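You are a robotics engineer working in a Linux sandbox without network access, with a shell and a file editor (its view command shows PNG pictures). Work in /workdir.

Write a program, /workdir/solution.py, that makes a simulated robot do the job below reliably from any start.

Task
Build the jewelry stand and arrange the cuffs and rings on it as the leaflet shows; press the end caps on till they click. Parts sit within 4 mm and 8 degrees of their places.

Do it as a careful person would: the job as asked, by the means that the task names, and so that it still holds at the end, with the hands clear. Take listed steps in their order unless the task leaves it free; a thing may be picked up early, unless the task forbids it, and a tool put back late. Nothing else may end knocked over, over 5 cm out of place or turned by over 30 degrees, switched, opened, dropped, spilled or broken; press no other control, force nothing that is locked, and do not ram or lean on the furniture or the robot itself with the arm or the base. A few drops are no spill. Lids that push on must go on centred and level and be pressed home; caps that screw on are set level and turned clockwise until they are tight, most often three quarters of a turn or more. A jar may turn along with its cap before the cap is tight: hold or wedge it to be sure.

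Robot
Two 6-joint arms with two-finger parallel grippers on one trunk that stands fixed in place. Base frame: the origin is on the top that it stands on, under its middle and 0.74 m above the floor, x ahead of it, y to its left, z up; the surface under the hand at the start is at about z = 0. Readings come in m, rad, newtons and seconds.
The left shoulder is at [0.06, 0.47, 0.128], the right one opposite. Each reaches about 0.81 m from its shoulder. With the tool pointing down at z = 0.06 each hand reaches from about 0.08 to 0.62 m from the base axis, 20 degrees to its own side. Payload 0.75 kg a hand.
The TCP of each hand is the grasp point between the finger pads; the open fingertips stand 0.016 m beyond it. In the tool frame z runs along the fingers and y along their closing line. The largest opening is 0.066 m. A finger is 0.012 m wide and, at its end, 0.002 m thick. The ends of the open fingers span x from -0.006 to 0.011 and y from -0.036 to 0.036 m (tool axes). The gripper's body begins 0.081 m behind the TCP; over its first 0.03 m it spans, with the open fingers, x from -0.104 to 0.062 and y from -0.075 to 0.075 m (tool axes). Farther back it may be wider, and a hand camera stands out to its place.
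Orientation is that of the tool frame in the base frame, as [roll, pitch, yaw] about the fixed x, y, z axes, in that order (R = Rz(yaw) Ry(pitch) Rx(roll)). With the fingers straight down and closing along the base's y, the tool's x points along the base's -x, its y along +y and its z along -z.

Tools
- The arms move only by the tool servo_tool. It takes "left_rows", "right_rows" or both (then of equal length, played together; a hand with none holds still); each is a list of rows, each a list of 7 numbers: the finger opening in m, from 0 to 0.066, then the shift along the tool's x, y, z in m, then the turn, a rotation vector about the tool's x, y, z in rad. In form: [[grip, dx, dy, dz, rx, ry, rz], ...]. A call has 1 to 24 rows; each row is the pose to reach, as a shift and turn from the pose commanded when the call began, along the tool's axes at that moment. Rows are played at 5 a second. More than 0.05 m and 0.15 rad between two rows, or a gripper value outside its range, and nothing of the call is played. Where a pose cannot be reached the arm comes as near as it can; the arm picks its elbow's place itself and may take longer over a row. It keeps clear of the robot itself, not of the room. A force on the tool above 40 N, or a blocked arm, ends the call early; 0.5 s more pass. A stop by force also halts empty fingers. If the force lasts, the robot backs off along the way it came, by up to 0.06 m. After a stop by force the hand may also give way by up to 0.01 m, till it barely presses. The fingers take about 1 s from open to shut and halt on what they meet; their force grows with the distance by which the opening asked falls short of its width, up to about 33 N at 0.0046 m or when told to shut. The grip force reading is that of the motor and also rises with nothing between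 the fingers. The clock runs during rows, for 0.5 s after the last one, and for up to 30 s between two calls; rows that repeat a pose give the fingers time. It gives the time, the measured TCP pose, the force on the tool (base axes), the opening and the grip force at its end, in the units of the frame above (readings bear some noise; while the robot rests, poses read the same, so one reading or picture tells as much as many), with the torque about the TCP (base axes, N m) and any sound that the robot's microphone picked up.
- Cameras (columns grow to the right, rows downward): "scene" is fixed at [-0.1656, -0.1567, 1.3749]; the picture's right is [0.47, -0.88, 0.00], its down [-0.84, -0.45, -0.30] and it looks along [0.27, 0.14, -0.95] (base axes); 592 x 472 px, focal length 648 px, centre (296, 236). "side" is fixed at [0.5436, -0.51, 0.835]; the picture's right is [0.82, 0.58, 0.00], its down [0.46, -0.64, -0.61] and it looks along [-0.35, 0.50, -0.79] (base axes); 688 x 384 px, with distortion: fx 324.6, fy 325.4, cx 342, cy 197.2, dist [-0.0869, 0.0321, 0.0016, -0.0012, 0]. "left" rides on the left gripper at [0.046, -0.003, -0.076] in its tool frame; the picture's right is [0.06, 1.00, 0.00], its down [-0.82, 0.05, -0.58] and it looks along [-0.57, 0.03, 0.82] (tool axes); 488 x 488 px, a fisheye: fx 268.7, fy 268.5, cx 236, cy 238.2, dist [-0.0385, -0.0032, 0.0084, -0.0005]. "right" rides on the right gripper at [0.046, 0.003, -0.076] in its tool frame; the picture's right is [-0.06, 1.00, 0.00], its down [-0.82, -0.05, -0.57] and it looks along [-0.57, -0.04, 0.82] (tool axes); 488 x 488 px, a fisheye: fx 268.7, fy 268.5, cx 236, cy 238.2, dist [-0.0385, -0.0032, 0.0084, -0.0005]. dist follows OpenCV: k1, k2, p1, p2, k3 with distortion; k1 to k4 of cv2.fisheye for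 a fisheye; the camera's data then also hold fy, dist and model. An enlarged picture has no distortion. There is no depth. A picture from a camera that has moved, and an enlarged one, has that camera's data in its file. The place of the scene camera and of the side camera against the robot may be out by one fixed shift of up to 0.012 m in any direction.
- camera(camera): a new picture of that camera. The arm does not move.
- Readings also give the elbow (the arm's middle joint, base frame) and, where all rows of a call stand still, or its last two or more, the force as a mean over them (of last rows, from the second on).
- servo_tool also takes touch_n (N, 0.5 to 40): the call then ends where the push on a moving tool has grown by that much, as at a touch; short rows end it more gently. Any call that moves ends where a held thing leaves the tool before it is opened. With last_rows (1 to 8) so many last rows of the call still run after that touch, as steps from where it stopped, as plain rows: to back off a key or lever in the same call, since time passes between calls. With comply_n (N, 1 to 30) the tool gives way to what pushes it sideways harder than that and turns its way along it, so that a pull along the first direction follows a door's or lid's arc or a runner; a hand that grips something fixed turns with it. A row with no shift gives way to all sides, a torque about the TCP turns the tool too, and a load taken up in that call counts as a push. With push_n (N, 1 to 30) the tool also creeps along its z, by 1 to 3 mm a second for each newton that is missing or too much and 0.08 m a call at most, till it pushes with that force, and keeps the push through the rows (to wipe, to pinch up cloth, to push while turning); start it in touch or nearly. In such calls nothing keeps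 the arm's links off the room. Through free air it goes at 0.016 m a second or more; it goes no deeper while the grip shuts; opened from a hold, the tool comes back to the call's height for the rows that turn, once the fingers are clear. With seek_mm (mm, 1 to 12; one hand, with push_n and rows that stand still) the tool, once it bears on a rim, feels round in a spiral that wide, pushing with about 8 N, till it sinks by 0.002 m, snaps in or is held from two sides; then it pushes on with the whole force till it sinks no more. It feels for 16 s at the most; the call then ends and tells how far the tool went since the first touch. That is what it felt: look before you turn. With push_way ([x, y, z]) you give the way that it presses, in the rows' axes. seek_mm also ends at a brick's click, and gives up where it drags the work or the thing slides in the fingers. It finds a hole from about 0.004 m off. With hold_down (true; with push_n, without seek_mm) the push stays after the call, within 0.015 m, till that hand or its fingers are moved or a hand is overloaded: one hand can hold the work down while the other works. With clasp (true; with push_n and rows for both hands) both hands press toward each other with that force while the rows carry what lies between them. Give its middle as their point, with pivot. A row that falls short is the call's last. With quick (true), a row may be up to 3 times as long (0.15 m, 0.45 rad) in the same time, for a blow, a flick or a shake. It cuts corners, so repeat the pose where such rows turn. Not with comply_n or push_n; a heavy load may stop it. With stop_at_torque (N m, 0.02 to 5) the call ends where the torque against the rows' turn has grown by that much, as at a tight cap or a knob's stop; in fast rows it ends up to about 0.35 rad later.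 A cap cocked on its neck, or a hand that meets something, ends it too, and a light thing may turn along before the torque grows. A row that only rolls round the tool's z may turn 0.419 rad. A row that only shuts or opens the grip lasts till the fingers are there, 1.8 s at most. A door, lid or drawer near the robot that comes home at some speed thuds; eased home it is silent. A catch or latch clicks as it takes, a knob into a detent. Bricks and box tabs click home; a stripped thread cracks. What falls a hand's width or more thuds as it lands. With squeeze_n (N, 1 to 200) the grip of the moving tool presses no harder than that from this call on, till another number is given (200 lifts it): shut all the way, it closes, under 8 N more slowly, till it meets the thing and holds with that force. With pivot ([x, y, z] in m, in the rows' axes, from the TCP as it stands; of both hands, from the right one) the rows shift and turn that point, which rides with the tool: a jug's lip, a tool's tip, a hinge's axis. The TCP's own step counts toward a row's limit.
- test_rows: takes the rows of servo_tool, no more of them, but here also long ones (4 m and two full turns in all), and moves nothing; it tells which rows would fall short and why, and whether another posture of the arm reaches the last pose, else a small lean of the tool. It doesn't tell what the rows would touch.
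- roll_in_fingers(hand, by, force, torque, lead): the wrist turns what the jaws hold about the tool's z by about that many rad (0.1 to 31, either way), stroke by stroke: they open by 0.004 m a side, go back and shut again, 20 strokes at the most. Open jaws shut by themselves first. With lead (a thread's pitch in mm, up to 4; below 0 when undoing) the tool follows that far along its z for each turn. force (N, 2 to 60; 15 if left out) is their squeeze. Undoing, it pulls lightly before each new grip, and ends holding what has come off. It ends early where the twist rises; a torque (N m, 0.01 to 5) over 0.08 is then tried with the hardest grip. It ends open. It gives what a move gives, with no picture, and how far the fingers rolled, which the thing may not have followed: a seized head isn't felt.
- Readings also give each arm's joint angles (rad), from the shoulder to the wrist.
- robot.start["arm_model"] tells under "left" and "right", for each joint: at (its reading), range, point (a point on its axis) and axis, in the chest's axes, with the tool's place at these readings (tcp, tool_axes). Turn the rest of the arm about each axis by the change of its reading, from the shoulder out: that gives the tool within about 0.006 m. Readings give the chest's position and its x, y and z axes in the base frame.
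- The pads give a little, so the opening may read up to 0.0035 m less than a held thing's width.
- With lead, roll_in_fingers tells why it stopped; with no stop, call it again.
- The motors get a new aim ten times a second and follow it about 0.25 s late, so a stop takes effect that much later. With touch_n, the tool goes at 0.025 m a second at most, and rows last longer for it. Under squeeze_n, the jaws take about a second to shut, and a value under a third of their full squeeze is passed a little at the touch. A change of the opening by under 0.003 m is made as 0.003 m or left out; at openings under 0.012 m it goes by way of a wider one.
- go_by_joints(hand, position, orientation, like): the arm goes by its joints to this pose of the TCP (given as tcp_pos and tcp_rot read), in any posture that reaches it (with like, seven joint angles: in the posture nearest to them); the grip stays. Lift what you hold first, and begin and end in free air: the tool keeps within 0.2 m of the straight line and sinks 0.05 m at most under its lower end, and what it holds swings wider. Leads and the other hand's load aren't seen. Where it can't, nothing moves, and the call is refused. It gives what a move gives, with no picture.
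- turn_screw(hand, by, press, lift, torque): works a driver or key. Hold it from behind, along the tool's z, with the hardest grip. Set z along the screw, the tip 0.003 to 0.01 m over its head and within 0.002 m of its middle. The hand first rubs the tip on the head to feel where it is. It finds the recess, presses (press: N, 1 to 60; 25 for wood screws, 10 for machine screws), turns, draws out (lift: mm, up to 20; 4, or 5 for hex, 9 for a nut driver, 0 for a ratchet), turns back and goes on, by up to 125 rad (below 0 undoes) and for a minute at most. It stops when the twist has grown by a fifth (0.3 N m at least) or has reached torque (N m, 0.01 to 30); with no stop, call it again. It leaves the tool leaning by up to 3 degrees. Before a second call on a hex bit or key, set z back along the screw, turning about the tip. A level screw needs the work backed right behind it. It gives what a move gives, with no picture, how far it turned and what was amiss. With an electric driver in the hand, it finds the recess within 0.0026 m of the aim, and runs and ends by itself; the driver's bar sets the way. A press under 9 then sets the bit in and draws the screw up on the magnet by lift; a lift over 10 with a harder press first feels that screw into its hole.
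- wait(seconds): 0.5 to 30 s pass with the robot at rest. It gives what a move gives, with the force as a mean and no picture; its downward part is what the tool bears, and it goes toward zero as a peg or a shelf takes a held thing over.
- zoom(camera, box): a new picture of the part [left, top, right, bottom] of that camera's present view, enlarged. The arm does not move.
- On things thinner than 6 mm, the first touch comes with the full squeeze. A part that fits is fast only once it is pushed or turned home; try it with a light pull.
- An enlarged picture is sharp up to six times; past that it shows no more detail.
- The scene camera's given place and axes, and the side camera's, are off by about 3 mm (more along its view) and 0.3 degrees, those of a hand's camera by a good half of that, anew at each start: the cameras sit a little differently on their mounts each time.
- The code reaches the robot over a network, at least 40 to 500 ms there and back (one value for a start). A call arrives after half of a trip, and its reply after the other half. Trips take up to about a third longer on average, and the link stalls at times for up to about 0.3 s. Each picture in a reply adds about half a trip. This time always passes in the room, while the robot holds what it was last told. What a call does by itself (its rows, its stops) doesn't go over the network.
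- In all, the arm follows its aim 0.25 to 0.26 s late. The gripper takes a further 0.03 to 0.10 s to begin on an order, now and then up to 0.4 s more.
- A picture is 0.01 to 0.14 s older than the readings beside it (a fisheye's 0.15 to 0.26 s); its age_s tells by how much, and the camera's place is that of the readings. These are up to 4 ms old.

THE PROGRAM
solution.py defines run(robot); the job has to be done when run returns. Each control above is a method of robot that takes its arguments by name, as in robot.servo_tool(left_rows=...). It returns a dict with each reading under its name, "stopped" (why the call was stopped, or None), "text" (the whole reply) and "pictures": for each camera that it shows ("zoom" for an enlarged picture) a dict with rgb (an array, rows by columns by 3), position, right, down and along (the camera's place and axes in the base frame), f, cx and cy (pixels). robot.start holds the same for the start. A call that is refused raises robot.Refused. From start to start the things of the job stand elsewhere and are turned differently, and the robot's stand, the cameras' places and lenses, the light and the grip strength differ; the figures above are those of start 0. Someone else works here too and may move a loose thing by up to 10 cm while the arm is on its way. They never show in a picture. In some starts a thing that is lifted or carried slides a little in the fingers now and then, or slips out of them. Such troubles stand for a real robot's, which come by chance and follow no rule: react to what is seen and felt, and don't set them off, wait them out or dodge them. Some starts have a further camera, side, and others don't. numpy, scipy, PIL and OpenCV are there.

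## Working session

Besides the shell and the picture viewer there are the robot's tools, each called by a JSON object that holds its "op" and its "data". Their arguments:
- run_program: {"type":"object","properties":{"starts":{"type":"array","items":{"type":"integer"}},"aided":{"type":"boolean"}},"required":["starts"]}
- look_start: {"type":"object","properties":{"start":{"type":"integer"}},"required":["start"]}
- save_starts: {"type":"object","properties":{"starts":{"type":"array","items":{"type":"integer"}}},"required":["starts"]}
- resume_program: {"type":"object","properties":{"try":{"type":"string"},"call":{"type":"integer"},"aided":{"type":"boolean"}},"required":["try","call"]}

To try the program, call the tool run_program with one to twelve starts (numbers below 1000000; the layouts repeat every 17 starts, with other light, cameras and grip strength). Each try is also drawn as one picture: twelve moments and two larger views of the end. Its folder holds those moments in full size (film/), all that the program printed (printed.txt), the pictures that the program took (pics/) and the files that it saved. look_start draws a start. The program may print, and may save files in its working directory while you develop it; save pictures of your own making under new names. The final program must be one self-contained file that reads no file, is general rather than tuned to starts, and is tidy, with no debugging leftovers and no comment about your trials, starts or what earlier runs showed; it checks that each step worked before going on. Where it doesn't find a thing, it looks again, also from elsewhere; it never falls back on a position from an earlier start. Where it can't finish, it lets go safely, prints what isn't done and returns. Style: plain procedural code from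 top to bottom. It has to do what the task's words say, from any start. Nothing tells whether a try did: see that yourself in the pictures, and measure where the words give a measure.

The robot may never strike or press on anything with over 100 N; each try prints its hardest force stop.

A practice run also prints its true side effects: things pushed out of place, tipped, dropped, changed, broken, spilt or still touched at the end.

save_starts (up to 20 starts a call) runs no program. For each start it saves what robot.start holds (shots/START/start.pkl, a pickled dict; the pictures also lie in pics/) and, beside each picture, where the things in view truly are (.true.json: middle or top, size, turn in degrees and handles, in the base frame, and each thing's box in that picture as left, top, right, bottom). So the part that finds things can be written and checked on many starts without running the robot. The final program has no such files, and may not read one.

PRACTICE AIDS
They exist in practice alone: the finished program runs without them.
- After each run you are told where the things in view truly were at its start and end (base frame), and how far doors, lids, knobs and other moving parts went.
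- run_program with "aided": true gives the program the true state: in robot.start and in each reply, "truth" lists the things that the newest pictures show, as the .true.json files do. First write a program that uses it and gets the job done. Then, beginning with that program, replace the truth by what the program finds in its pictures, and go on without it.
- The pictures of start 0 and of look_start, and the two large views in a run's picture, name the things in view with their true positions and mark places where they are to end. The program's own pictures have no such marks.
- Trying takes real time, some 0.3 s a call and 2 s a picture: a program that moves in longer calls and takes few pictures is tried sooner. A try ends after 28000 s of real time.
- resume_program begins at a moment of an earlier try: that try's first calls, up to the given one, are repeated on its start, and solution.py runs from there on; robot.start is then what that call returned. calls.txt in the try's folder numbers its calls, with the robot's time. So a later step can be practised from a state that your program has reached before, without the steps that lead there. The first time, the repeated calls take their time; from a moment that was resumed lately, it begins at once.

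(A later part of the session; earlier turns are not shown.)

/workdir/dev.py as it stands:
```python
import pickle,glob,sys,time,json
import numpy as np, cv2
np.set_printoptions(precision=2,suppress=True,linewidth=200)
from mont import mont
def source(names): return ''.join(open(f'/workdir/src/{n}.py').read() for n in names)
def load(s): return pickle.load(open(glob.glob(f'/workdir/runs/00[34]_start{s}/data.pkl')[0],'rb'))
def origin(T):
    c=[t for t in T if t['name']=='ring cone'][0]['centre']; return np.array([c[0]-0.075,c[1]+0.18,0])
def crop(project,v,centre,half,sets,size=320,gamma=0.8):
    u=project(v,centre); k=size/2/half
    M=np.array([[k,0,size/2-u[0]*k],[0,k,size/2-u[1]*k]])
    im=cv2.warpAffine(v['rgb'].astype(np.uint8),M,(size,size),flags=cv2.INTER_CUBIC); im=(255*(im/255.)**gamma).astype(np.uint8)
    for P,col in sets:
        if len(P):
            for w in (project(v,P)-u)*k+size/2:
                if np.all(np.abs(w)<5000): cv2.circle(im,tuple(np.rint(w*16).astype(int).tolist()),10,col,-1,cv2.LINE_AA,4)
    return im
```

```bash
cd /workdir && sed -n 1,290p src/g_job.py
```

```text
# ---------------------------------------------------------------------------------------- the job

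# How far a held part may be from where it is expected: squared up by the pads, after a slide, or askew.
IN_HAND = spread((0.7, 0.05, 0.7), (0.05, 1, 0.05)), spread((6, 0.05, 6), (0.05, 12, 0.05)), spread((3, 1, 3), 6)
# By how much of its measured shift a part follows each of those that it goes onto (in x and y).
HEED = dict(bar=np.array([0.5, 0.5]), cap=np.array([0.6, 0.6]), cuff=np.array([0.5, 0.2]), ring=np.zeros(2))
# A cuff is let go this far above the bar: a push on the bar would roll it, and the other cuffs with it.
CUFF_DROP = 3.5 * MM
# The left hand's views of the finished stand: the point in sight (mm), the heading and the dip of the
# line of sight (degrees), and how far ahead of the hand and aside the point is. The right hand's mirror them.
INSPECTION = [((STAND_X, 18, 72), -80, 58, 0.12, 0.05), ((STAND_X, 18, 72), -45, 25, 0.07, 0.1),
              ((STAND_X, -18, 72), -35, 22, 0.07, 0.1), ((-40, 50, 40), -50, 60, 0.16, 0.05)]
TRIES = 9


def measure(view, part, slack, blockers):
    """The best fit of a part near its noted pose; a fit that strays from it has to be clearly better."""
    T = part["pose"]
    results = [refit(view, part, T, slack, blockers)]
    if np.ptp(ground_height(apply(T, part["shape"]["points"] * 1.2))) > 0 and not part["seat"]:
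        results += fits_lying(view, part, T, blockers)
    doubts = [0] + [0.03] * (len(results) - 1)
    if results[0]["weakest"] < 0.56:
        askew = refit(view, part, T, LOOSE, blockers)
        aside = moved(T, step_to(T, askew["pose"]) * [0, 0, 0, 0, 0, 1])
        aside[:3, 3] = onto_level(view, project(view, askew["pose"][:3, 3]), T[2, 3])
        results += [refit(view, part, aside, slack, blockers), askew]
        doubts += [0.06, 0.17]
    scores = np.subtract([result["support"] for result in results], doubts)
    best = results[scores.argmax()]
    return dict(best, found=scores.max() > 0.33 and best["weakest"] > 0.17)


def is_reversed(view, part, blockers, margin):
    """Whether a view shows the part with its ends the other way round."""
    gains = [refit(view, part, T, LYING, blockers)["gain"] * odds(part, T)
             for T in (part["pose"], part["pose"] @ pose(R=OVER))]
    return gains[1] > margin * gains[0] > 0


def shows_ends(part, ray=Z):
    """Whether a view from above, or along some other ray, tells the part's one end from the other."""
    return "telling" in part and norm(unit(ray) @ part["pose"][:3, part["telling"]]) > 0.75


def sight(arm, part):
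    """Measures a part that lies under the hand; forgets it if it isn't there."""
    view, blockers = look(arm, part), blockers_of(arm["cell"]["parts"], part)
    result = measure(view, part, LEVEL, blockers)
    if not result["found"]:
        rule_out(part)
        raise Setback(f"the {part['name']} isn't where it was")
    part["pose"] = result["pose"]
    if shows_ends(part) and shows_ends(part, (part["pose"] - view["T"])[:3, 3]) and is_reversed(view, part, blockers, 1.12):
        part.update(pose=part["pose"] @ pose(R=OVER), seat=None)
        raise Setback(f"the {part['name']} lies the other way round")
    return view


def tell_ends(cell, part):
    """Looks from the side at a part whose ends look the same from above."""
    centre, axis = part["pose"][:3, 3], part["pose"][:3, part["telling"][0]]
    options = [(abs(unit((true_tool(arm, q) @ arm["mount"])[:3, 3] - centre) @ axis) - 0.1 * strain(q), arm, q)
               for arm in cell["arms"] for q in vantages(arm, centre, 0.13)]
    if options:
        _, arm, q = max(options, key=lambda option: option[0])
        make_way(arm)
        arm["grip"] = WIDE_OPEN
        travel(arm, q)
        if is_reversed(sight(arm, part), part, blockers_of(cell["parts"], part), 1):
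            part["pose"] = part["pose"] @ pose(R=OVER)


def follow(view, part, blockers):
    """Renews the pose of a part that stands level in its seat, if the view shows it well."""
    seated = nearest_alike(part, part["seat"]["pose"], part["pose"])
    guess = moved(seated, step_to(seated, part["pose"]) * [0.5, 0.5, 0, 0, part["kind"] == "cuff", 0.5])
    result = refit(view, part, guess, LEVEL, blockers)
    if result["weakest"] > 0.4 and result["length"] > 2 * part["shape"]["radius"]:
        part["pose"] = result["pose"]


def take(move):
    """Comes down on a part and grips it."""
    arm, part = move["arm"], move["part"]
    grasp = inv(part["pose"]) @ move["take"]
    height = clearing_height(part, part["pose"], move["take"])
    make_way(arm)
    arm["grip"] = min(move["width"] + MARGIN, WIDE_OPEN)
    travel(arm, joints_for(arm, raised(move["take"], height + HOVER)))
    for tolerance in (1.2 * MM, 0.8 * MM):
        sight(arm, part)
        align(arm, raised(part["pose"] @ grasp, height), TIPS, tolerance, 2 * MM)
    glide(arm, raised(part["pose"] @ grasp, 3 * MM))
    align(arm, part["pose"] @ grasp, TIPS, 0.9 * MM, 0.6 * MM)
    offset = step_to(np.eye(4), inv(true_tool(arm)) @ part["pose"] @ grasp)
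    part["in hand"] = moved(np.eye(4), offset * [1, 0, 1, 0, 1, 0]) @ inv(grasp)
    set_grip(arm, 0)
    forget(part)
    if not -5 * MM < arm["opening"] - move["width"] < 3 * MM:
        raise Setback(f"the fingers missed the {part['name']}")
    arm["held"] = part


def sight_in_hand(arm, view, target):
    """Measures how the part sits in the fingers, and checks that it can go into its seat like that."""
    part, turn = arm["held"], np.kron(np.eye(2), view["tool"][:3, :3])
    results = [fit(view, part["shape"], view["tool"] @ part["in hand"],
                   turn @ carried(slack, part["in hand"][:3, 3] - TIPS) @ turn.T, blockers_of(arm["cell"]["parts"]))
               for slack in IN_HAND]
    best = np.argmax([result["support"] for result in results] - np.array([0, 0.05, 0.15]))
    if results[best]["support"] > 0.4:
        part["in hand"] = inv(view["tool"]) @ results[best]["pose"]
    elif target["seat"]:
        raise Setback(f"the {part['name']} isn't seen in the hand")
    if best and target["seat"] and not np.isfinite(move_as_held(arm, [target])["cost"]):
        raise Setback(f"the {part['name']} has slid too far in the fingers")


def aim(arm, target, near, view):
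    """Measures what the held part goes onto; gives the tool's pose that puts the one on the other."""
    part, parts, goal = arm["held"], arm["cell"]["parts"], target["pose"].copy()
    for seat in target["parents"]:
        parent = seat["part"]
        follow(view, parent, [*blockers_of(parts, parent), (part["shape"], view["tool"] @ part["in hand"])])
        shift = nearest_alike(parent, parent["pose"], seat["pose"]) @ inv(seat["pose"])
        point = np.r_[seat["pose"][:2, 3], goal[2, 3]]
        goal[:2, 3] += HEED[part["kind"]] * (apply(shift, point) - point)[:2]
        if part["kind"] == "cap":
            goal[:3, :3] = rot(2, np.arctan2(shift[1, 0], shift[0, 0])) @ goal[:3, :3]
    return nearest_alike(part, goal, near @ part["in hand"]) @ inv(part["in hand"])


def lower(arm, T, entry, floor=-3 * MM):
    """Lowers the tool in small steps till it is held up, or is at a height of floor; gives its height over T."""
    wanted = height = true_tool(arm)[2, 3] - T[2, 3]
    while wanted > floor:
        step = 2.5 * MM if wanted > entry - 5 * MM else np.clip(wanted - floor - 4 * MM, 2.5 * MM, 12 * MM)
        wanted, before = wanted - step, height
        glide(arm, raised(T, wanted), learn=wanted > entry + MM or floor > 0)
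        height = true_tool(arm)[2, 3] - T[2, 3]
        if height > wanted + (5.5 if floor > 0 else 3.5) * MM and before - height < 0.5 * step:
            break
    return height


def centre_on(arm, target, T, height):
    """Holds the part this far off what it rests on, and brings it right over its place; gives the new T."""
    glide(arm, raised(T, height), learn=False)
    T = aim(arm, target, T, look(arm))
    align(arm, raised(T, height), arm["held"]["in hand"][:3, 3], 0.7 * MM, 1.2 * MM)
    return T


def set_in(arm, target, T):
    """Lowers the held part into its place; where it lands on a rim, lifts it and tries a little aside."""
    part, entry = arm["held"], target["entry"]
    hangs = part["kind"] == "cuff" and target["seat"]
    foot = np.r_[target["pose"][:2, 3], apply(target["pose"], part["shape"]["points"])[:, 2].min()]
    inward = unit((arm["shoulder"] - T)[:3, 3] * [1, 1, 0]) * 0.4 * MM * (entry < 20 * MM)
    for attempt in range(14):
        if attempt % 3 == 0:
            view = look(arm)
            sight_in_hand(arm, view, target)
            T = aim(arm, target, T, view)
            align(arm, raised(T, entry + 5 * MM), apply(inv(T), foot), 1.2 * MM, 1.5 * MM)
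            T = aim(arm, target, T, look(arm))
        aside = pose(inward + rot(2, 2.4 * attempt) @ Y * 0.7 * MM * np.sqrt(max(attempt - 1, 0)))
        align(arm, raised(aside @ T, entry + 3.5 * MM), apply(inv(T), foot), 0.6 * MM, 1.5 * MM)
        height = lower(arm, aside @ T, entry, 5.5 * MM if hangs else -3 * MM)
        slack = 10 * MM if hangs else max(0.45 * entry * (entry < 20 * MM), 4 * MM)
        if height < slack or arm["clicked"] or attempt and not entry:
            break
        glide(arm, raised(T, entry + 6 * MM + HOVER * (attempt % 3 == 2)), learn=False)
    else:
        raise Setback(f"the {part['name']} doesn't go in")
    if part["kind"] in ("bar", "cuff", "ring") and target["seat"]:
        centre_on(arm, target, T, CUFF_DROP if hangs else height + 2 * MM)


def let_go(arm):
    """Opens the fingers a little and lifts them clear of the part."""
    part, tool = arm["held"], true_tool(arm)
    part.update({"pose": tool @ part["in hand"], "ruled out": []})
    arm["held"] = None
    set_grip(arm, arm["opening"] + MARGIN + MM)
    glide(arm, raised(tool, clearing_height(part, part["pose"], tool) + HOVER / 2), learn=False)


def sits_in(part, seat, across, turn=7 * DEG):
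    """Whether a part is at the height of a seat, and is no farther aside and no more turned than this."""
    miss = step_to(nearest_alike(part, part["pose"], seat["pose"]), seat["pose"])
    return (norm(miss[:2]) < across and abs(miss[2]) < 4.5 * MM
            and norm(miss[3:]) < max(turn, 3 * MM / part["shape"]["radius"]))


def leave(arm, target):
    """Lets go of the held part at its target and checks how it sits."""
    part = arm["held"]
    if target["seat"]:
        part["seat"], target["part"] = target, part
        target["clicked"] = arm["clicked"] and part["kind"] == "cap"
    let_go(arm)
    if target["seat"] and target["clicked"]:
        return
    part["pose"][2, 3] = target["pose"][2, 3]
    view = sight(arm, part)
    if not sits_in(part, target, 6 * MM):
        part["seat"] = None
    for other in arm["cell"]["parts"]:
        if other["seat"] and other is not part:
            follow(view, other, blockers_of(arm["cell"]["parts"], other))


def put(move):
    """Carries the held part to its target, sets it in and leaves it there."""
    arm, target = move["arm"], move["target"]
    travel(arm, joints_for(arm, raised(move["put"], target["entry"] + 4 * MM + HOVER)))
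    arm["clicked"] = False
    try:
        set_in(arm, target, move["put"])
    except Setback:
        if not arm["clicked"]:
            raise
    leave(arm, target)


def carry(move):
    """Takes a part, lifts it and puts it at its target."""
    arm, part = move["arm"], move["part"]
    height = clearing_height(part, part["pose"], move["take"]) + HOVER
    take(move)
    glide(arm, raised(true_tool(arm), height), learn=False)
    put(move)


def straighten(cell, part, seat):
    """Takes a cuff that hangs on the bar, and shifts and rolls it into its place without lifting it off."""
    roll = step_to(nearest_alike(part, seat["pose"], part["pose"]), part["pose"])[4]
    lean = np.clip(roll / 2, -19 * DEG, 19 * DEG)
    moves = [best_move(arm, part, grasp_costs(arm, part, rolled(part["pose"], lean - roll), 0),
                       dict(pose=rolled(seat["pose"], -lean), entry=0)) for arm in cell["arms"]]
    move = min(moves, key=lambda move: move["cost"])
    if not np.isfinite(move["cost"]):
        raise Setback(f"no way to straighten the {part['name']}")
    take(move)
    T = true_tool(move["arm"])
    for height in (9 * MM, CUFF_DROP):
        T = centre_on(move["arm"], dict(seat, pose=rolled(seat["pose"], roll - 2 * lean)), T, height)
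    leave(move["arm"], seat)


def push_till_click(arm):
    """Pushes straight down with the fingertips, harder and harder, and then eases off."""
    start, correction = arm["q"], np.zeros(6)
    axes, points, tool = chain(start + arm["errors"][6:12])
    give = dot(axes, np.cross(apply(tool, TIP_CORNER) - points, -Z)) / STIFFNESS
    arm["clicked"] = False
    for push in np.arange(4, 44, 2.5):
        play(arm, [at_rest(arm, start) + give * push + correction] * 2)
        correction = correction + 0.7 * (start - arm["q"]) * [1, 0.3, 0.3, 1, 1, 1]
        if arm["clicked"] or arm["force"] > 32:
            break
    play(arm, np.linspace(arm["command"], at_rest(arm, arm["q"]) + 3 * give, 5)[1:])


def press_home(cell, seat):
    """Presses a cap home with the shut fingertips on its middle, and leaves its upright standing straight."""
    cap, top, tilts, options = seat["part"], Z * 7 * MM, np.arange(10, 50, 5) * DEG, []
    for arm in cell["arms"]:
        R = rot(2, np.arctan2(*(cap["pose"] - arm["shoulder"])[1::-1, 3])) @ rot(1, -tilts) @ DOWN
        T = pose(apply(cap["pose"], top) - R @ TIP_CORNER, R)
        costs = strain(joints_for(arm, raised(T, HOVER))) + (tilts / (30 * DEG)) ** 2
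        options.append((costs.min(), arm, T[costs.argmin()]))
    _, arm, T = min(options, key=lambda option: option[0])
    make_way(arm)
    arm["grip"] = 0.0
    travel(arm, joints_for(arm, raised(T, HOVER)))
    for height, tolerance in ((8 * MM, 1.2 * MM), (4 * MM, 0.7 * MM)):
        follow(look(arm, cap), cap, blockers_of(cell["parts"], cap))
        T[:3, 3] += apply(cap["pose"], top) - apply(T, TIP_CORNER)
        align(arm, raised(T, height), TIP_CORNER, tolerance, 1.5 * MM)
    lower(arm, T, 0)
    if not seat["clicked"]:
        try:
            push_till_click(arm)
        finally:
            seat["clicked"] = arm["clicked"]
```

```bash
cd /workdir && sed -n 290,520p src/g_job.py; cat r5.py ed.py
```

```text
            seat["clicked"] = arm["clicked"]
    T[:2, 3] += seat["pose"][:2, 3] - apply(cap["pose"], top)[:2]
    T[2, 3] = true_tool(arm)[2, 3] - 2.5 * MM
    goal = T.copy()
    for _ in range(5):
        glide(arm, goal, learn=False)
        miss = (apply(T, TIP_CORNER) - apply(true_tool(arm), TIP_CORNER))[:2]
        if norm(miss) < 0.8 * MM:
            break
        goal[:2, 3] += 0.6 * miss
    cap["pose"][:2, 3] = seat["pose"][:2, 3] - miss
    glide(arm, raised(T, 5 * MM), learn=False)
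    arm["grip"] = 40 * MM
    glide(arm, raised(T, HOVER), learn=False)
    result = measure(look(arm, cap), cap, SEATED, blockers_of(cell["parts"], cap))
    if result["found"]:
        cap["pose"] = result["pose"]
    if not seat["clicked"] and not (result["found"] and sits_in(cap, seat, 6 * MM)):
        cap["seat"] = None


def is_filled(seat):
    return seat["part"] is not None and seat["part"]["seat"] is seat


def is_done(seat):
    """Cuffs and caps have room to stray, and are measured; the other parts are held by their seats."""
    if not is_filled(seat):
        return False
    kind = seat["part"]["kind"]
    return kind not in ("cap", "cuff") or sits_in(seat["part"], seat, 3.3 * MM) and (kind == "cuff" or seat["clicked"])


def loose_parts(cell, name):
    return [part for part in cell["parts"] if part["name"] == name and part["pose"] is not None and not part["seat"]]


def find(cell, name):
    """The loose parts of a name; looks for them, from more and more places, if none is known."""
    if not cell["surveyed"] or not loose_parts(cell, name):
        survey(cell)
    if not loose_parts(cell, name):
        hunt(cell, lambda: loose_parts(cell, name))
    if not loose_parts(cell, name):
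        for part in cell["parts"]:
            part["ruled out"] = part["ruled out"][1:]
        raise Setback(f"no {name} is in sight")
    return loose_parts(cell, name)


def work_on(cell, seat):
    """Makes one move toward getting a step of the leaflet done."""
    if is_filled(seat) and seat["part"]["kind"] == "cap":
        return press_home(cell, seat)
    parts = [seat["part"]] if is_filled(seat) else find(cell, seat["name"])
    for part in parts:
        if not part["seat"] and sits_in(part, seat, 3 * MM):
            part["seat"], seat["part"] = seat, part
            return
        if part["kind"] == "cuff" and sits_in(part, seat, 18 * MM, 60 * DEG):
            return straighten(cell, part, seat)
        if "telling" in part and not shows_ends(part):
            tell_ends(cell, part)
    move = plan(cell, parts, seat)
    if not move:
        for part in loose_parts(cell, seat["name"]):
            rule_out(part)
        raise Setback(f"no way to take the {seat['name']}")
    carry(move)


def inspection_views(cell):
    """Views of the stand from both sides, and close-ups of the cuffs."""
    views, close_ups = [], []
    for arm in cell["arms"]:
        make_way(arm)
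        mirror = [1, np.sign(SHOULDERS[arm["hand"]][1, 3]), 1]
        for point, heading, dip, ahead, aside in INSPECTION:
            ray = rot(2, heading * DEG) @ rot(1, dip * DEG) @ X
            view = look_along(arm, np.multiply(point, mirror) * MM, ray * mirror, ahead, aside)
            if view and view["located"]:
                views.append(view)
                if point[0] == STAND_X:
                    close_ups.append(close_up(arm, view, np.multiply(point, mirror) * MM))
        park(arm)
    return views, close_ups


def measure_roll(cell, part, close_ups):
    """Finds how far a cuff has rolled round the bar."""
    blockers, evidence = blockers_of(cell["parts"], part), -0.06 * np.abs(ROLLS) / DEG
    level = pose(part["pose"][:3, 3], nearest_alike(part, part["seat"]["pose"], part["pose"])[:3, :3])
    for view in close_ups:
        result = refit(view, part, level, LEVEL, blockers)
        if result["support"] > 0.4 and result["length"] > 2 * part["shape"]["radius"]:
            evidence += roll_evidence(view, result["pose"], blockers)
    roll = step_to(level, part["pose"])[4]
    part["pose"] = rolled(part["pose"], ROLLS[evidence.argmax()] - roll)


def inspect(cell):
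    """Looks at the stand and renews the poses of its parts; forgets those that are gone."""
    parts, (views, close_ups) = cell["parts"], inspection_views(cell)
    for seat in [seat for seat in cell["seats"][::-1] if is_filled(seat)]:
        part = seat["part"]
        results = [measure(view, part, SEATED, blockers_of(parts, part)) for view in views]
        found = [result for result in results if result["found"]]
        fixed = seat["clicked"] or any(is_filled(other) and other["part"]["pose"][2, 3] > part["pose"][2, 3]
                                       and (any(parent is seat for parent in other["parents"])
                                            or norm((other["pose"] - seat["pose"])[:2, 3]) < MM)
                                       for other in cell["seats"])
        if found:
            part["pose"] = max(found, key=lambda result: result["gain"])["pose"]
            if not fixed and not sits_in(part, seat, 6 * MM, 60 * DEG if part["kind"] == "cuff" else 7 * DEG):
                part["seat"] = None
        elif not fixed and any(result["length"] > 2 * part["shape"]["radius"] for result in results):
            forget(part)
        if part["kind"] == "cuff" and part["seat"]:
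            measure_roll(cell, part, close_ups)


def recover(arm):
    """Gets a hand clear of the work, and sets down what it holds on a free spot."""
    note(arm, arm["robot"].wait(seconds=1.5))
    if arm["held"] and arm["opening"] < 5 * MM:
        arm["held"]["fallen"], arm["held"] = True, None
    if not arm["held"]:
        set_grip(arm, max(arm["grip"], arm["opening"] + MARGIN, 20 * MM))
    path = np.array([lifted(arm["q"], height) for height in true_tool(arm)[2, 3] + np.arange(1, 8) * 8 * MM])
    path = path[gaps(arm, path, true_tool(arm, path), arm["opening"], WALLS).min(1) > 0]
    if len(path) and true_tool(arm)[2, 3] < 0.18:
        drive(arm, path, learn=False)
    if arm["held"]:
        move = move_as_held(arm, resting_places(arm["cell"], arm["held"]))
        if not np.isfinite(move["cost"]):
            raise Setback(f"no place to put the {arm['held']['name']} down")
        put(move)


def let_down(arm):
    """The last resort for a held part: lowers it, over a free spot if it can, till it is held up, and lets go."""
    part = arm["held"]
    for spot in free_spots(arm["cell"], part):
        q = joints_for(arm, pose(spot + 0.12 * Z, rot(2, np.arctan2(*(spot - arm["shoulder"][:3, 3])[1::-1])) @ DOWN))
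        if np.isfinite(strain(q)) and succeeds(arm["cell"], travel, arm, q):
            break
    tool = true_tool(arm)
    lower(arm, raised(tool, -apply(tool @ part["in hand"], part["shape"]["points"])[:, 2].min()), 0)
    let_go(arm)
    forget(part)


def succeeds(cell, action, *arguments):
    try:
        action(*arguments)
    except (Setback, cell["robot"].Refused) as setback:
        print("Setback:", setback)
        cell["surveyed"] = False
        return False
    return True


def attempt(cell, action, *arguments):
    """Does a piece of work and tells whether it went through; if not, gets the hands empty and clear."""
    if succeeds(cell, action, *arguments):
        return True
    for arm in cell["arms"]:
        if not any(succeeds(cell, recover, arm) for _ in range(3)) and arm["held"]:
            succeeds(cell, let_down, arm)
    return False


def set_up(robot):
    """The record of the cell: arms, parts and seats."""
    cell = dict(robot=robot, arms=[], parts=[], seats=[], surveyed=False)
    for hand in SHOULDERS:
        arm = {"robot": robot, "cell": cell, "hand": hand, "grip": WIDE_OPEN, "held": None, "sag": np.zeros(6),
               "band": np.ones(6), "errors": np.zeros(24), "doubt": ERRORS, "last look": np.zeros(6), "adrift": True}
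        note(arm, robot.start)
        arm["command"] = arm["q"]
        cell["arms"].append(arm)
    place_robot(cell, at(-350, 0, 0))
    for name, T, entry, parents in STEPS:
        cell["seats"].append(dict(name=name, pose=T, entry=entry * MM, seat=True, part=None, clicked=False, tries=0,
                                  parents=[cell["seats"][k] for k in parents]))
    grasps = {name: grasps_of(kind) for name, kind in KINDS.items()}
    for name in PARTS:
        colour, kind = name.split()
        pockets = KINDS[kind].get("pockets", []) + [seat["pose"] for seat in cell["seats"] if seat["name"] == name]
        cell["parts"].append({**KINDS[kind], "name": name, "kind": kind, "colour": colour, "grasps": grasps[kind],
                              "pockets": pockets, "pose": None, "seat": None, "ruled out": [], "fallen": False})
    return cell


def get_bearings(cell):
    """Finds the plate and the parts, and learns where the hands truly are."""
    for arm in cell["arms"]:
        go_by_joints(arm, at_rest(arm, parking(arm)))
    locate_plate(cell)
    survey(cell)
    for arm in cell["arms"]:
        calibrate(arm)
    hunt(cell, lambda: all(part["pose"] is not None for part in cell["parts"]))


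def build(cell):
    """Goes through the leaflet's steps in their order, then inspects the stand and mends what is amiss."""
    for _ in range(4):
        for seat in cell["seats"]:
            while not is_done(seat) and seat["tries"] < TRIES:
                seat["tries"] += 1
                attempt(cell, work_on, cell, seat)
            if not is_filled(seat):
                return
        if attempt(cell, inspect, cell) and all(is_done(seat) for seat in cell["seats"]):
            return


def run(robot):
    cell = set_up(robot)
    if any(attempt(cell, get_bearings, cell) for _ in range(3)):
        build(cell)
    for arm in cell["arms"]:
        attempt(cell, park, arm)
    undone = [seat["name"] for seat in cell["seats"] if not is_done(seat)]
    print("Not done: " + ", ".join(undone) if undone else "Done: both caps clicked, and all parts are in their places.")
from lk import *
from r1 import zoomed
import sys,os,tp
G=tp.measure_roll.__globals__
ALL=[]
for r in sys.argv[1:]:
  groups=[]; last=-99
  for n,d in looks(r):
    if os.path.exists(f'runs/{r}/ov/z{n:03d}.pkl'):
        if n-last>15: groups.append([])
        last=n; groups[-1].append((n,d))
  for g in groups:
    Z_=[]
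    for n,d in g:
        cell,v,held,truth=restore(d); Z_.append(zoomed(v,pickle.load(open(f'runs/{r}/ov/z{n:03d}.pkl','rb'))['zoom']))
    out=[]
    for s in cell['seats'][5:9]:
        p=s['part']
        if p is None or p['seat'] is not s: continue
        bl=blockers_of(cell['parts'],p); level=pose(p["pose"][:3, 3], nearest_alike(p, s["pose"], p["pose"])[:3, :3])
        rs=[(v,refit(v,p,level,LEVEL,bl)) for v in Z_]; rs=[(v,x['pose']) for v,x in rs if x['support']>.4 and x['length']>2*p['shape']['radius']]
        o=[]
        for arc in (133,135,137):
            G['CUFF_ARC']=arc; e=sum(roll_evidence(v,T,bl) for v,T in rs)+0*ROLLS
            o.append('%+.0f'%(ROLLS[(e-0.06*np.abs(ROLLS)/DEG).argmax()]/DEG))
        t=[x for x in truth if p['colour'] in x['name'] and 'cuff' in x['name']]
        out.append('%s %s /%s(%d)'%(p['colour'][:3],','.join(o),t[0]['tilt'] if t else '?',len(rs)))
    print(r,g[0][0],' | '.join(out),flush=True)
def sub(path,a,b,n=1):
    path='/workdir/src/'+path+'.py'
    s=open(path).read(); assert s.count(a)==n,(path,a,s.count(a)); open(path,'w').write(s.replace(a,b))
def func(path,name,new):
    import re
    path='/workdir/src/'+path+'.py'; s=open(path).read()
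    i=s.index('\ndef '+name+'(')+1; m=re.search(r'\n\n\n(?=\S)',s[i:]); j=i+m.start() if m else len(s.rstrip('\n'))
    open(path,'w').write(s[:i]+new.strip('\n')+s[j:] if new else s[:i-2]+s[j:])
```

```bash
cd /workdir && export OMP_NUM_THREADS=1 OPENBLAS_NUM_THREADS=1 && cat lk.py r1.py fl2.py wb.py tp.py; ls runs | tail -40; for r in runs/029*; do echo $r; grep -a "  roll" $r/log.txt; done
```

```text
from tp import *
def looks(r,a=0,b=9999):
    for f in sorted(glob.glob(f'/workdir/runs/{r}/ov/[0-9]*.pkl'),key=lambda f:int(f.split('/')[-1][:-4])):
        n=int(f.split('/')[-1][:-4])
        if a<=n<=b: yield n,pickle.load(open(f,'rb'))
_c={}
def restore(d):
    if 'c' not in _c: _c['c']=fake(d["O"])
    cell=_c['c']; rgb=cv2.imdecode(d['png'],1)
    v=make_view(dict(rgb=rgb,f=d['f'][0],fy=d['f'][1],cx=d['centre'][0]+.5,cy=d['centre'][1]+.5,model='fisheye',dist=d['fisheye']),d['T'])
    v.update(free=np.unpackbits(d['free'])[:rgb[...,0].size].reshape(rgb.shape[:2]),doubt=d['doubt'],tool=d['tool']); held=None
    for p,(n,T) in zip(cell['parts'],d['parts']):
        p['pose']=T; p['seat']=None
        if T is not None:
            for s in cell['seats']:
                if s['name']==n and norm((s['pose']-T)[:3,3])<0.007: p['seat']=s; s['part']=p
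        elif d['held'] and d['held'][0]==n and held is None: held=p; p['in hand']=d['held'][1]
    t=d['truth']; return cell,v,held,(t['things'] if isinstance(t,dict) else t)
from lk import *
import sys
ROLLS=np.arange(-48,49,2)*DEG
def scan(view,part,T,blockers):
    out=[]
    for roll in ROLLS:
        points,along,_=outline(part['shape'],moved(T,[0,0,0,0,roll,0]),view['T'][:3,3],blockers)
        keep=in_view(view,points)&(points[:,2]<T[2,3]+8*MM)
        if keep.sum()<3: out.append(0); continue
        pixels,tangents,spans,_=edge_frames(view,points[keep],along[keep])
        w=nearest_edges(contrast_across(view,pixels,tangents,5),np.zeros(len(pixels)),W)[1]
        out.append((w-B)@spans*pixel_size(view,T[:3,3])/MM)
    return np.array(out)
def zoomed(v,z,scale=1):
    if scale!=1: z=dict(z,rgb=cv2.resize(z['rgb'],None,fx=scale,fy=scale,interpolation=cv2.INTER_AREA),f=z['f']*scale,cx=z['cx']*scale,cy=z['cy']*scale)
    zv=make_view(z,v['T']); zv['doubt']=v['doubt']
    px=np.indices(zv['free'].shape).transpose(1,2,0)[...,::-1]
    zv['free']&=sample(v['free'],project(v,apply(v['T'],np.dstack([(px-zv['centre'])/zv['f'],np.ones(px.shape[:2])]))),cv2.INTER_NEAREST)
    return zv
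if __name__=='__main__':
  W,B=1.5,0.4
  for mode in sys.argv[2:]:
    tot={}
    print('mode',mode)
    for n,d in looks(sys.argv[1]):
        cell,v,held,truth=restore(d)
        if mode!='w': v=zoomed(v,pickle.load(open(f'runs/{sys.argv[1]}/ov/z{n:03d}.pkl','rb'))['zoom'],float(mode))
        s=''
        for p in [s['part'] for s in cell['seats'][5:9]]:
            bl=blockers_of(cell['parts'],p); r=refit(v,p,p['pose'],LEVEL,bl)
            if r['length']<0.06: s+='%-22s'%'-'; continue
            c=scan(v,p,r['pose'],bl); tot[p['name']]=tot.get(p['name'],0)+c
            s+='%-22s'%('%s %.2f %+.0f (%.0f)'%(p['name'][:3],r['support'],ROLLS[c.argmax()]/DEG,c.max()-c[np.abs(ROLLS)<5*DEG].max()))
        print(n,s)
    for k,c in tot.items(): print(k[:4],'%+.0f'%(ROLLS[c.argmax()]/DEG),(c-c.max()).round().astype(int)[::2].tolist())
import pickle,glob,numpy as np
rows=sum([pickle.load(open(f,'rb')) for f in glob.glob('v/fl0*.pkl')],[])
np.set_printoptions(precision=2,suppress=True,linewidth=200)
G={}
for run,n,k,how,tilt,rs in rows: G.setdefault((k,how,int(round(tilt/90)*90)),[]).append((run,n,np.array(rs)))
for key,v in sorted(G.items()):
    A=np.array([x[2] for x in v]); print(key,len(A),'sup',np.median(A[:,:,0],0),'len',np.median(A[:,:,2],0))
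    print('    old wrong/right',np.percentile(A[:,1,3]/A[:,0,3],[50,90,100]))
    for th in (.3,.35,.4,.45):
        g=(A[:,:,0]-th)*A[:,:,2]; q=g[:,1]/g[:,0]; print('    lin',th,np.percentile(q,[50,90,100]),v[q.argmax()][:2])
from tp import *
import os
def hue(rgb):
    log=np.log(rgb+12); return np.stack([log[...,0]-log[...,1],(log[...,0]+log[...,1])/2-log[...,2]],-1)
out=[]
for run in sorted(glob.glob('runs/02[0-9]_*')):
    vs=sorted(glob.glob(run+'/view*.pkl'),key=lambda f:int(f.split('view')[-1][:-4]))
    fs=sorted(glob.glob(run+'/ov/[0-9]*.pkl'),key=lambda f:int(f.split('/')[-1][:-4]))
    if not vs or len(fs)<5 or int(vs[0].split('view')[-1][:-4])>30: continue
    w=pickle.load(open(vs[0],'rb')); d=pickle.load(open(fs[3],'rb'))
    v=make_view(dict(rgb=w['rgb'],f=w['f'][0],cx=w['centre'][0]+.5,cy=w['centre'][1]+.5),w['T'])
    cell=fake(d['O']); keep_to_work_area(cell,v)
    rows,columns=np.nonzero(v['free'][::12,::12]); pl=onto_level(v,np.c_[columns,rows]*12,5*MM); h=ground_height(pl); px=v['rgb'][rows*12,columns*12]
    mat=np.median(hue(px[(h>0)&(h<.01)]),0); tab=np.median(hue(px[h==0]),0)
    row={}
    for p,(n,T) in zip(cell['parts'],d['parts']):
        if T is None: continue
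        pts,_,o=outline(p['shape'],T,v['T'][:3,3]); sk,_=skin_and_margin(v,p['shape'],T,pts,o); c=sample(v['rgb'],sk)
        row[n]=(np.median(hue(c),0),np.median(c.mean(1))/v['level'],likeness(c,p['colour'],v['level']).mean(),hue(c),c)
    out.append((run,mat,tab,v['level'],row))
    print(run[5:],'mat',mat,'tab',tab,'lvl %.0f'%v['level'],*['%s%s%.1f/%.2f'%(k[:3],row[k][0],row[k][1],row[k][2]) for k in('velvet bar','walnut cone','red ring','black cuff','silver cuff') if k in row])
pickle.dump(out,open('v/wb.pkl','wb'))
from dev import *
import re
exec(source(['a_geometry','b_world','c_vision','d_arm','e_plan','f_look','g_job']))
def fake(O):
    global go_by_joints
    go_by_joints=lambda arm,q:arm.update(q=q,command=q,adrift=False,opening=0.066)
    class R: start=load(0)['start'] if 'start' in load(0) else pickle.load(open('/workdir/shots/0/start.pkl','rb'))
    cell=set_up(R); place_robot(cell,pose(-O))
    for arm in cell['arms']: go_by_joints(arm,parking(arm))
    return cell
def err(p,truth,O):
    T=p['pose']; c=apply(T,np.array([0,0,0.004*(p['kind']=='cuff')]))
    cand=[t for t in truth if p['kind'] in t['name'].replace('earring','').replace('ring cone','cone') and (p['kind'] not in('cuff','ring') or p['colour'] in t['name'])]
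    t=min(cand,key=lambda t:norm(np.array(t['centre'])-O-c)); return (c-np.array(t['centre'])+O)*1e3,t
def getview(a):
    if a.isdigit():
        s=int(a); d=load(s); O=origin(d['truth']); cell=fake(O)
        v=stitch(d['scene'],[t for t in d['tiles'] if t],pickle.load(open('ba.pkl','rb'))[1][s])
    else:
        s=int(a.split('start')[1])%17; d=load(s); O=origin(d['truth']); cell=fake(O)
        w=pickle.load(open(sorted(glob.glob(f'runs/{a}/view*.pkl'))[0],'rb'))
        v=make_view(dict(rgb=w['rgb'],f=w['f'][0],cx=w['centre'][0]+.5,cy=w['centre'][1]+.5),w['T'])
    keep_to_work_area(cell,v); return s,d,O,cell,v
if __name__=='__main__':
  ims=[]
  for a in sys.argv[1:]:
    s,d,O,cell,v=getview(a); t0=time.time(); parts=cell['parts']
    search(v,parts,0.22); line=[]
    for p in parts:
        if p['pose'] is None: line.append(p['name']+' NONE'); continue
        T=p['pose']; e,t=err(p,d['truth'],O); tilt=np.degrees(np.arccos(np.clip(T[2,2],-1,1)))
        if norm(e)>2.5 or (p['kind']!='bar' and min(abs(tilt-t['tilt']),abs(180-tilt-t['tilt'])+99*(p['kind']!='ring'))>5) or p['merit']<0.3:
            line.append('\n    %s m%.2f e%s tilt %.0f/%d'%(p['name'],p['merit'],e.round(1),tilt,t['tilt']))
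            ims.append(crop(project,v,T[:3,3],max(30,p['shape']['radius']*1.3/pixel_size(v,T[:3,3])),[(outline(p['shape'],T,v['T'][:3,3])[0],(0,255,0))],240))
    print(a,'%.0fs'%(time.time()-t0),'min %.2f'%min(p.get('merit',0) for p in parts),*line,flush=True)
    if a.isdigit(): pickle.dump((O,[p['pose'] for p in parts]),open(f'v/found{s}.pkl','wb'))
  if ims: mont(ims[:24],'v/m%s.png'%sys.argv[1],6)
017_start0
018_start0
019_start0
020_start1021
020_start1023
020_start1029
021_start1020
021_start1022
021_start1029
021_start1032
022_start1022
022_start1025
022_start1028
022_start1032
023_start1024
023_start1026
023_start1027
023_start1032
024_start1030
024_start1031
024_start1033
024_start1034
025_start1030
026_start1030
027_start1022
027_start1025
027_start1035
027_start1036
028_start1022
028_start1025
028_start1035
028_start1036
029_start1037
029_start1038
029_start1042
029_start1045
029_start1047
029_start1049
029_start1050
029_start1052
runs/029_start1037
runs/029_start1038
runs/029_start1042
1535   roll teal cuff 6 +3 err[-0.4 -0.2 -0. ] tilt 3/3 [-11, -6, -3, -3, -3, -3, -1, -7, -14, -24, -33, -47]
1535   roll black cuff 6 +1 err[ 0.6  0.5 -0.3] tilt 1/3 [-30, -17, -10, -6, -3, -1, 0, -8, -20, -35, -54, -72]
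1535   roll silver cuff 6 +3 err[ 0.7  0.7 -0.2] tilt 3/3 [-26, -20, -14, -9, -6, -4, 0, -9, -17, -26, -36, -50]
1535   roll gold cuff 5 +3 err[ 1.6 -0.  -0.1] tilt 3/3 [-24, -17, -15, -15, -15, -6, -1, -18, -28, -37, -49, -64]
runs/029_start1045
1581   roll teal cuff 6 -3 err[-0.3  0.7 -0.2] tilt 3/3 [-14, -12, -10, -9, -6, -1, -11, -26, -41, -56, -70, -91]
1581   roll black cuff 6 -3 err[ 0.3  1.  -0.3] tilt 3/3 [-31, -19, -8, -3, -1, -1, -6, -15, -26, -45, -66, -87]
1581   roll silver cuff 6 -1 err[-0.5  0.1  0.2] tilt 1/3 [-27, -18, -9, -4, -2, 0, -3, -9, -21, -41, -61, -81]
1581   roll gold cuff 6 -1 err[-0.4  0.3 -0.3] tilt 1/2 [-24, -16, -11, -5, -3, -1, -3, -8, -16, -33, -51, -70]
runs/029_start1047
1401   roll teal cuff 5 -19 err[-1.3 -0.5 -0.1] tilt 19/4 [-11, -5, -2, -1, -1, -2, -7, -16, -25, -36, -51, -65]
1401   roll black cuff 6 -3 err[ 0.1  0.8 -0.3] tilt 3/1 [-32, -21, -12, -6, -2, 0, -5, -18, -34, -52, -69, -83]
1401   roll silver cuff 6 +1 err[ 0.9 -0.6 -0.2] tilt 1/0 [-31, -23, -15, -9, -5, -2, 0, -4, -17, -34, -53, -69]
1401   roll gold cuff 5 +1 err[0.7 0.4 0.1] tilt 1/1 [-13, -11, -8, -6, -4, -2, -1, -8, -16, -27, -40, -56]
1509   roll teal cuff 5 +13 err[-0.3  0.1 -0.3] tilt 13/12 [-17, -11, -7, -6, -7, -6, -3, -1, -12, -24, -38, -55]
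1509   roll black cuff 6 -7 err[-0.3  0.6 -0.2] tilt 7/1 [-32, -21, -12, -6, -2, 0, -6, -18, -35, -52, -69, -82]
1509   roll silver cuff 6 +1 err[ 0.  -0.6 -0. ] tilt 1/0 [-33, -24, -15, -9, -6, -3, 0, -3, -15, -30, -49, -66]
1509   roll gold cuff 5 +1 err[0.4 0.1 0.2] tilt 1/1 [-12, -10, -8, -6, -4, -2, -1, -9, -16, -27, -40, -55]
1667   roll teal cuff 5 -13 err[-0.6  0.5 -0.5] tilt 13/3 [-12, -7, -2, 0, 0, -1, -6, -14, -24, -37, -51, -67]
1667   roll black cuff 6 +9 err[ 0.7  0.1 -0.3] tilt 9/8 [-36, -26, -18, -13, -9, -7, -2, -6, -22, -40, -55, -70]
1667   roll silver cuff 6 +1 err[ 0.8 -0.4  0. ] tilt 1/0 [-33, -24, -15, -9, -5, -2, 0, -5, -17, -33, -51, -68]
1667   roll gold cuff 6 +1 err[ 0.8 -0.4 -0.4] tilt 1/1 [-15, -13, -11, -8, -5, -2, -1, -10, -17, -28, -42, -57]
1841   roll teal cuff 5 +11 err[ 0.3  0.9 -0.3] tilt 11/11 [-16, -11, -8, -7, -8, -7, -4, -1, -12, -25, -39, -55]
1841   roll black cuff 6 -3 err[-0.   0.6 -0.2] tilt 3/1 [-31, -21, -12, -5, -1, 0, -4, -14, -30, -48, -64, -78]
1841   roll silver cuff 6 +5 err[ 1.1 -0.4 -0.1] tilt 5/0 [-33, -25, -16, -10, -5, -2, 0, -5, -18, -36, -55, -72]
1841   roll gold cuff 6 +1 err[ 0.2  0.1 -0.3] tilt 1/1 [-14, -12, -10, -7, -5, -3, -2, -11, -19, -31, -44, -59]
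runs/029_start1049
1463   roll teal cuff 5 -21 err[-2.2 -0.6 -0.3] tilt 21/3 [-9, -4, -2, 0, -1, -2, -8, -17, -27, -39, -51, -64]
1463   roll black cuff 6 -7 err[-0.5 -0.1 -0.4] tilt 7/3 [-28, -17, -7, -1, -1, 0, -8, -20, -38, -57, -75, -90]
1463   roll silver cuff 6 +1 err[ 1.1 -0.   0. ] tilt 1/1 [-29, -22, -16, -10, -5, -1, -1, -8, -20, -34, -51, -68]
1463   roll gold cuff 5 -3 err[-0.2 -0.6 -0. ] tilt 3/3 [-16, -13, -10, -6, -4, 0, -4, -12, -22, -34, -48, -63]
1605   roll teal cuff 5 +15 err[ 1.1  0.3 -0.5] tilt 15/15 [-20, -15, -13, -12, -12, -9, -6, 0, -10, -23, -35, -50]
1605   roll black cuff 6 -7 err[-0.5  0.4 -0.3] tilt 7/1 [-30, -19, -10, -4, -1, -1, -6, -17, -35, -55, -73, -87]
1605   roll silver cuff 6 +1 err[ 0.1 -0.1 -0.1] tilt 1/1 [-29, -23, -17, -10, -5, -2, -1, -7, -19, -36, -54, -73]
1605   roll gold cuff 5 -3 err[ 0.4 -0.5 -0.3] tilt 3/2 [-15, -12, -10, -8, -5, 0, -3, -11, -20, -31, -45, -60]
1757   roll teal cuff 5 -3 err[-0.8  0.6 -0.2] tilt 3/3 [-9, -5, -3, -2, -2, 0, -6, -16, -27, -39, -50, -65]
1757   roll black cuff 6 -7 err[-0.1  0.2 -0.2] tilt 7/2 [-34, -22, -12, -6, -1, 0, -7, -21, -40, -58, -77, -91]
1757   roll silver cuff 6 +1 err[-0.2  0.6 -0.1] tilt 1/0 [-25, -19, -13, -7, -4, -1, -2, -6, -19, -36, -53, -70]
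1757   roll gold cuff 4 -3 err[ 0.6  0.7 -0.4] tilt 3/3 [-14, -11, -8, -6, -4, 0, -3, -9, -18, -30, -44, -60]
1875   roll teal cuff 5 -3 err[-0.9  0.4 -0.1] tilt 3/3 [-13, -7, -5, -4, -3, 0, -6, -15, -26, -39, -51, -65]
1875   roll black cuff 6 -1 err[ 0.1  0.1 -0.5] tilt 1/1 [-31, -20, -10, -4, -1, 0, -4, -17, -35, -54, -72, -87]
1875   roll silver cuff 6 +0 err[-0.1  0.5 -0.1] tilt 0/0 [-28, -21, -15, -9, -4, -1, -2, -8, -19, -35, -52, -69]
1875   roll gold cuff 5 -3 err[ 0.5  0.2 -0.1] tilt 3/3 [-15, -12, -9, -7, -5, 0, -4, -12, -21, -33, -47, -63]
runs/029_start1050
1295   roll teal cuff 5 -3 err[-0.5 -0.1  0.2] tilt 3/3 [-16, -9, -4, -2, -1, 0, -5, -12, -19, -30, -42, -56]
1295   roll black cuff 6 -5 err[0.2 0.2 0. ] tilt 5/3 [-29, -18, -7, -2, -1, 0, -6, -17, -32, -51, -68, -83]
1295   roll silver cuff 6 -3 err[-0.  -0.  -0.1] tilt 3/3 [-26, -20, -13, -9, -4, 0, -7, -15, -20, -30, -39, -49]
1295   roll gold cuff 6 -3 err[-0.1  0.6  0.1] tilt 3/3 [-20, -16, -14, -12, -8, 0, -10, -25, -38, -47, -58, -74]
runs/029_start1052
1401   roll teal cuff 6 -3 err[-0.1 -0.1 -0.1] tilt 3/3 [-10, -5, -2, -1, -1, 0, -5, -12, -20, -31, -44, -58]
1401   roll black cuff 6 -3 err[-0.1 -0.3 -0.3] tilt 3/3 [-28, -17, -8, -2, 0, 0, -5, -17, -31, -50, -70, -87]
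1401   roll silver cuff 6 -3 err[-0.9  0.5 -0.1] tilt 3/3 [-16, -15, -12, -7, -3, 0, -5, -7, -11, -15, -22, -29]
1401   roll gold cuff 6 -3 err[ 0.3 -0.2 -0.2] tilt 3/3 [-18, -13, -10, -8, -6, 0, -10, -24, -38, -46, -55, -68]
```

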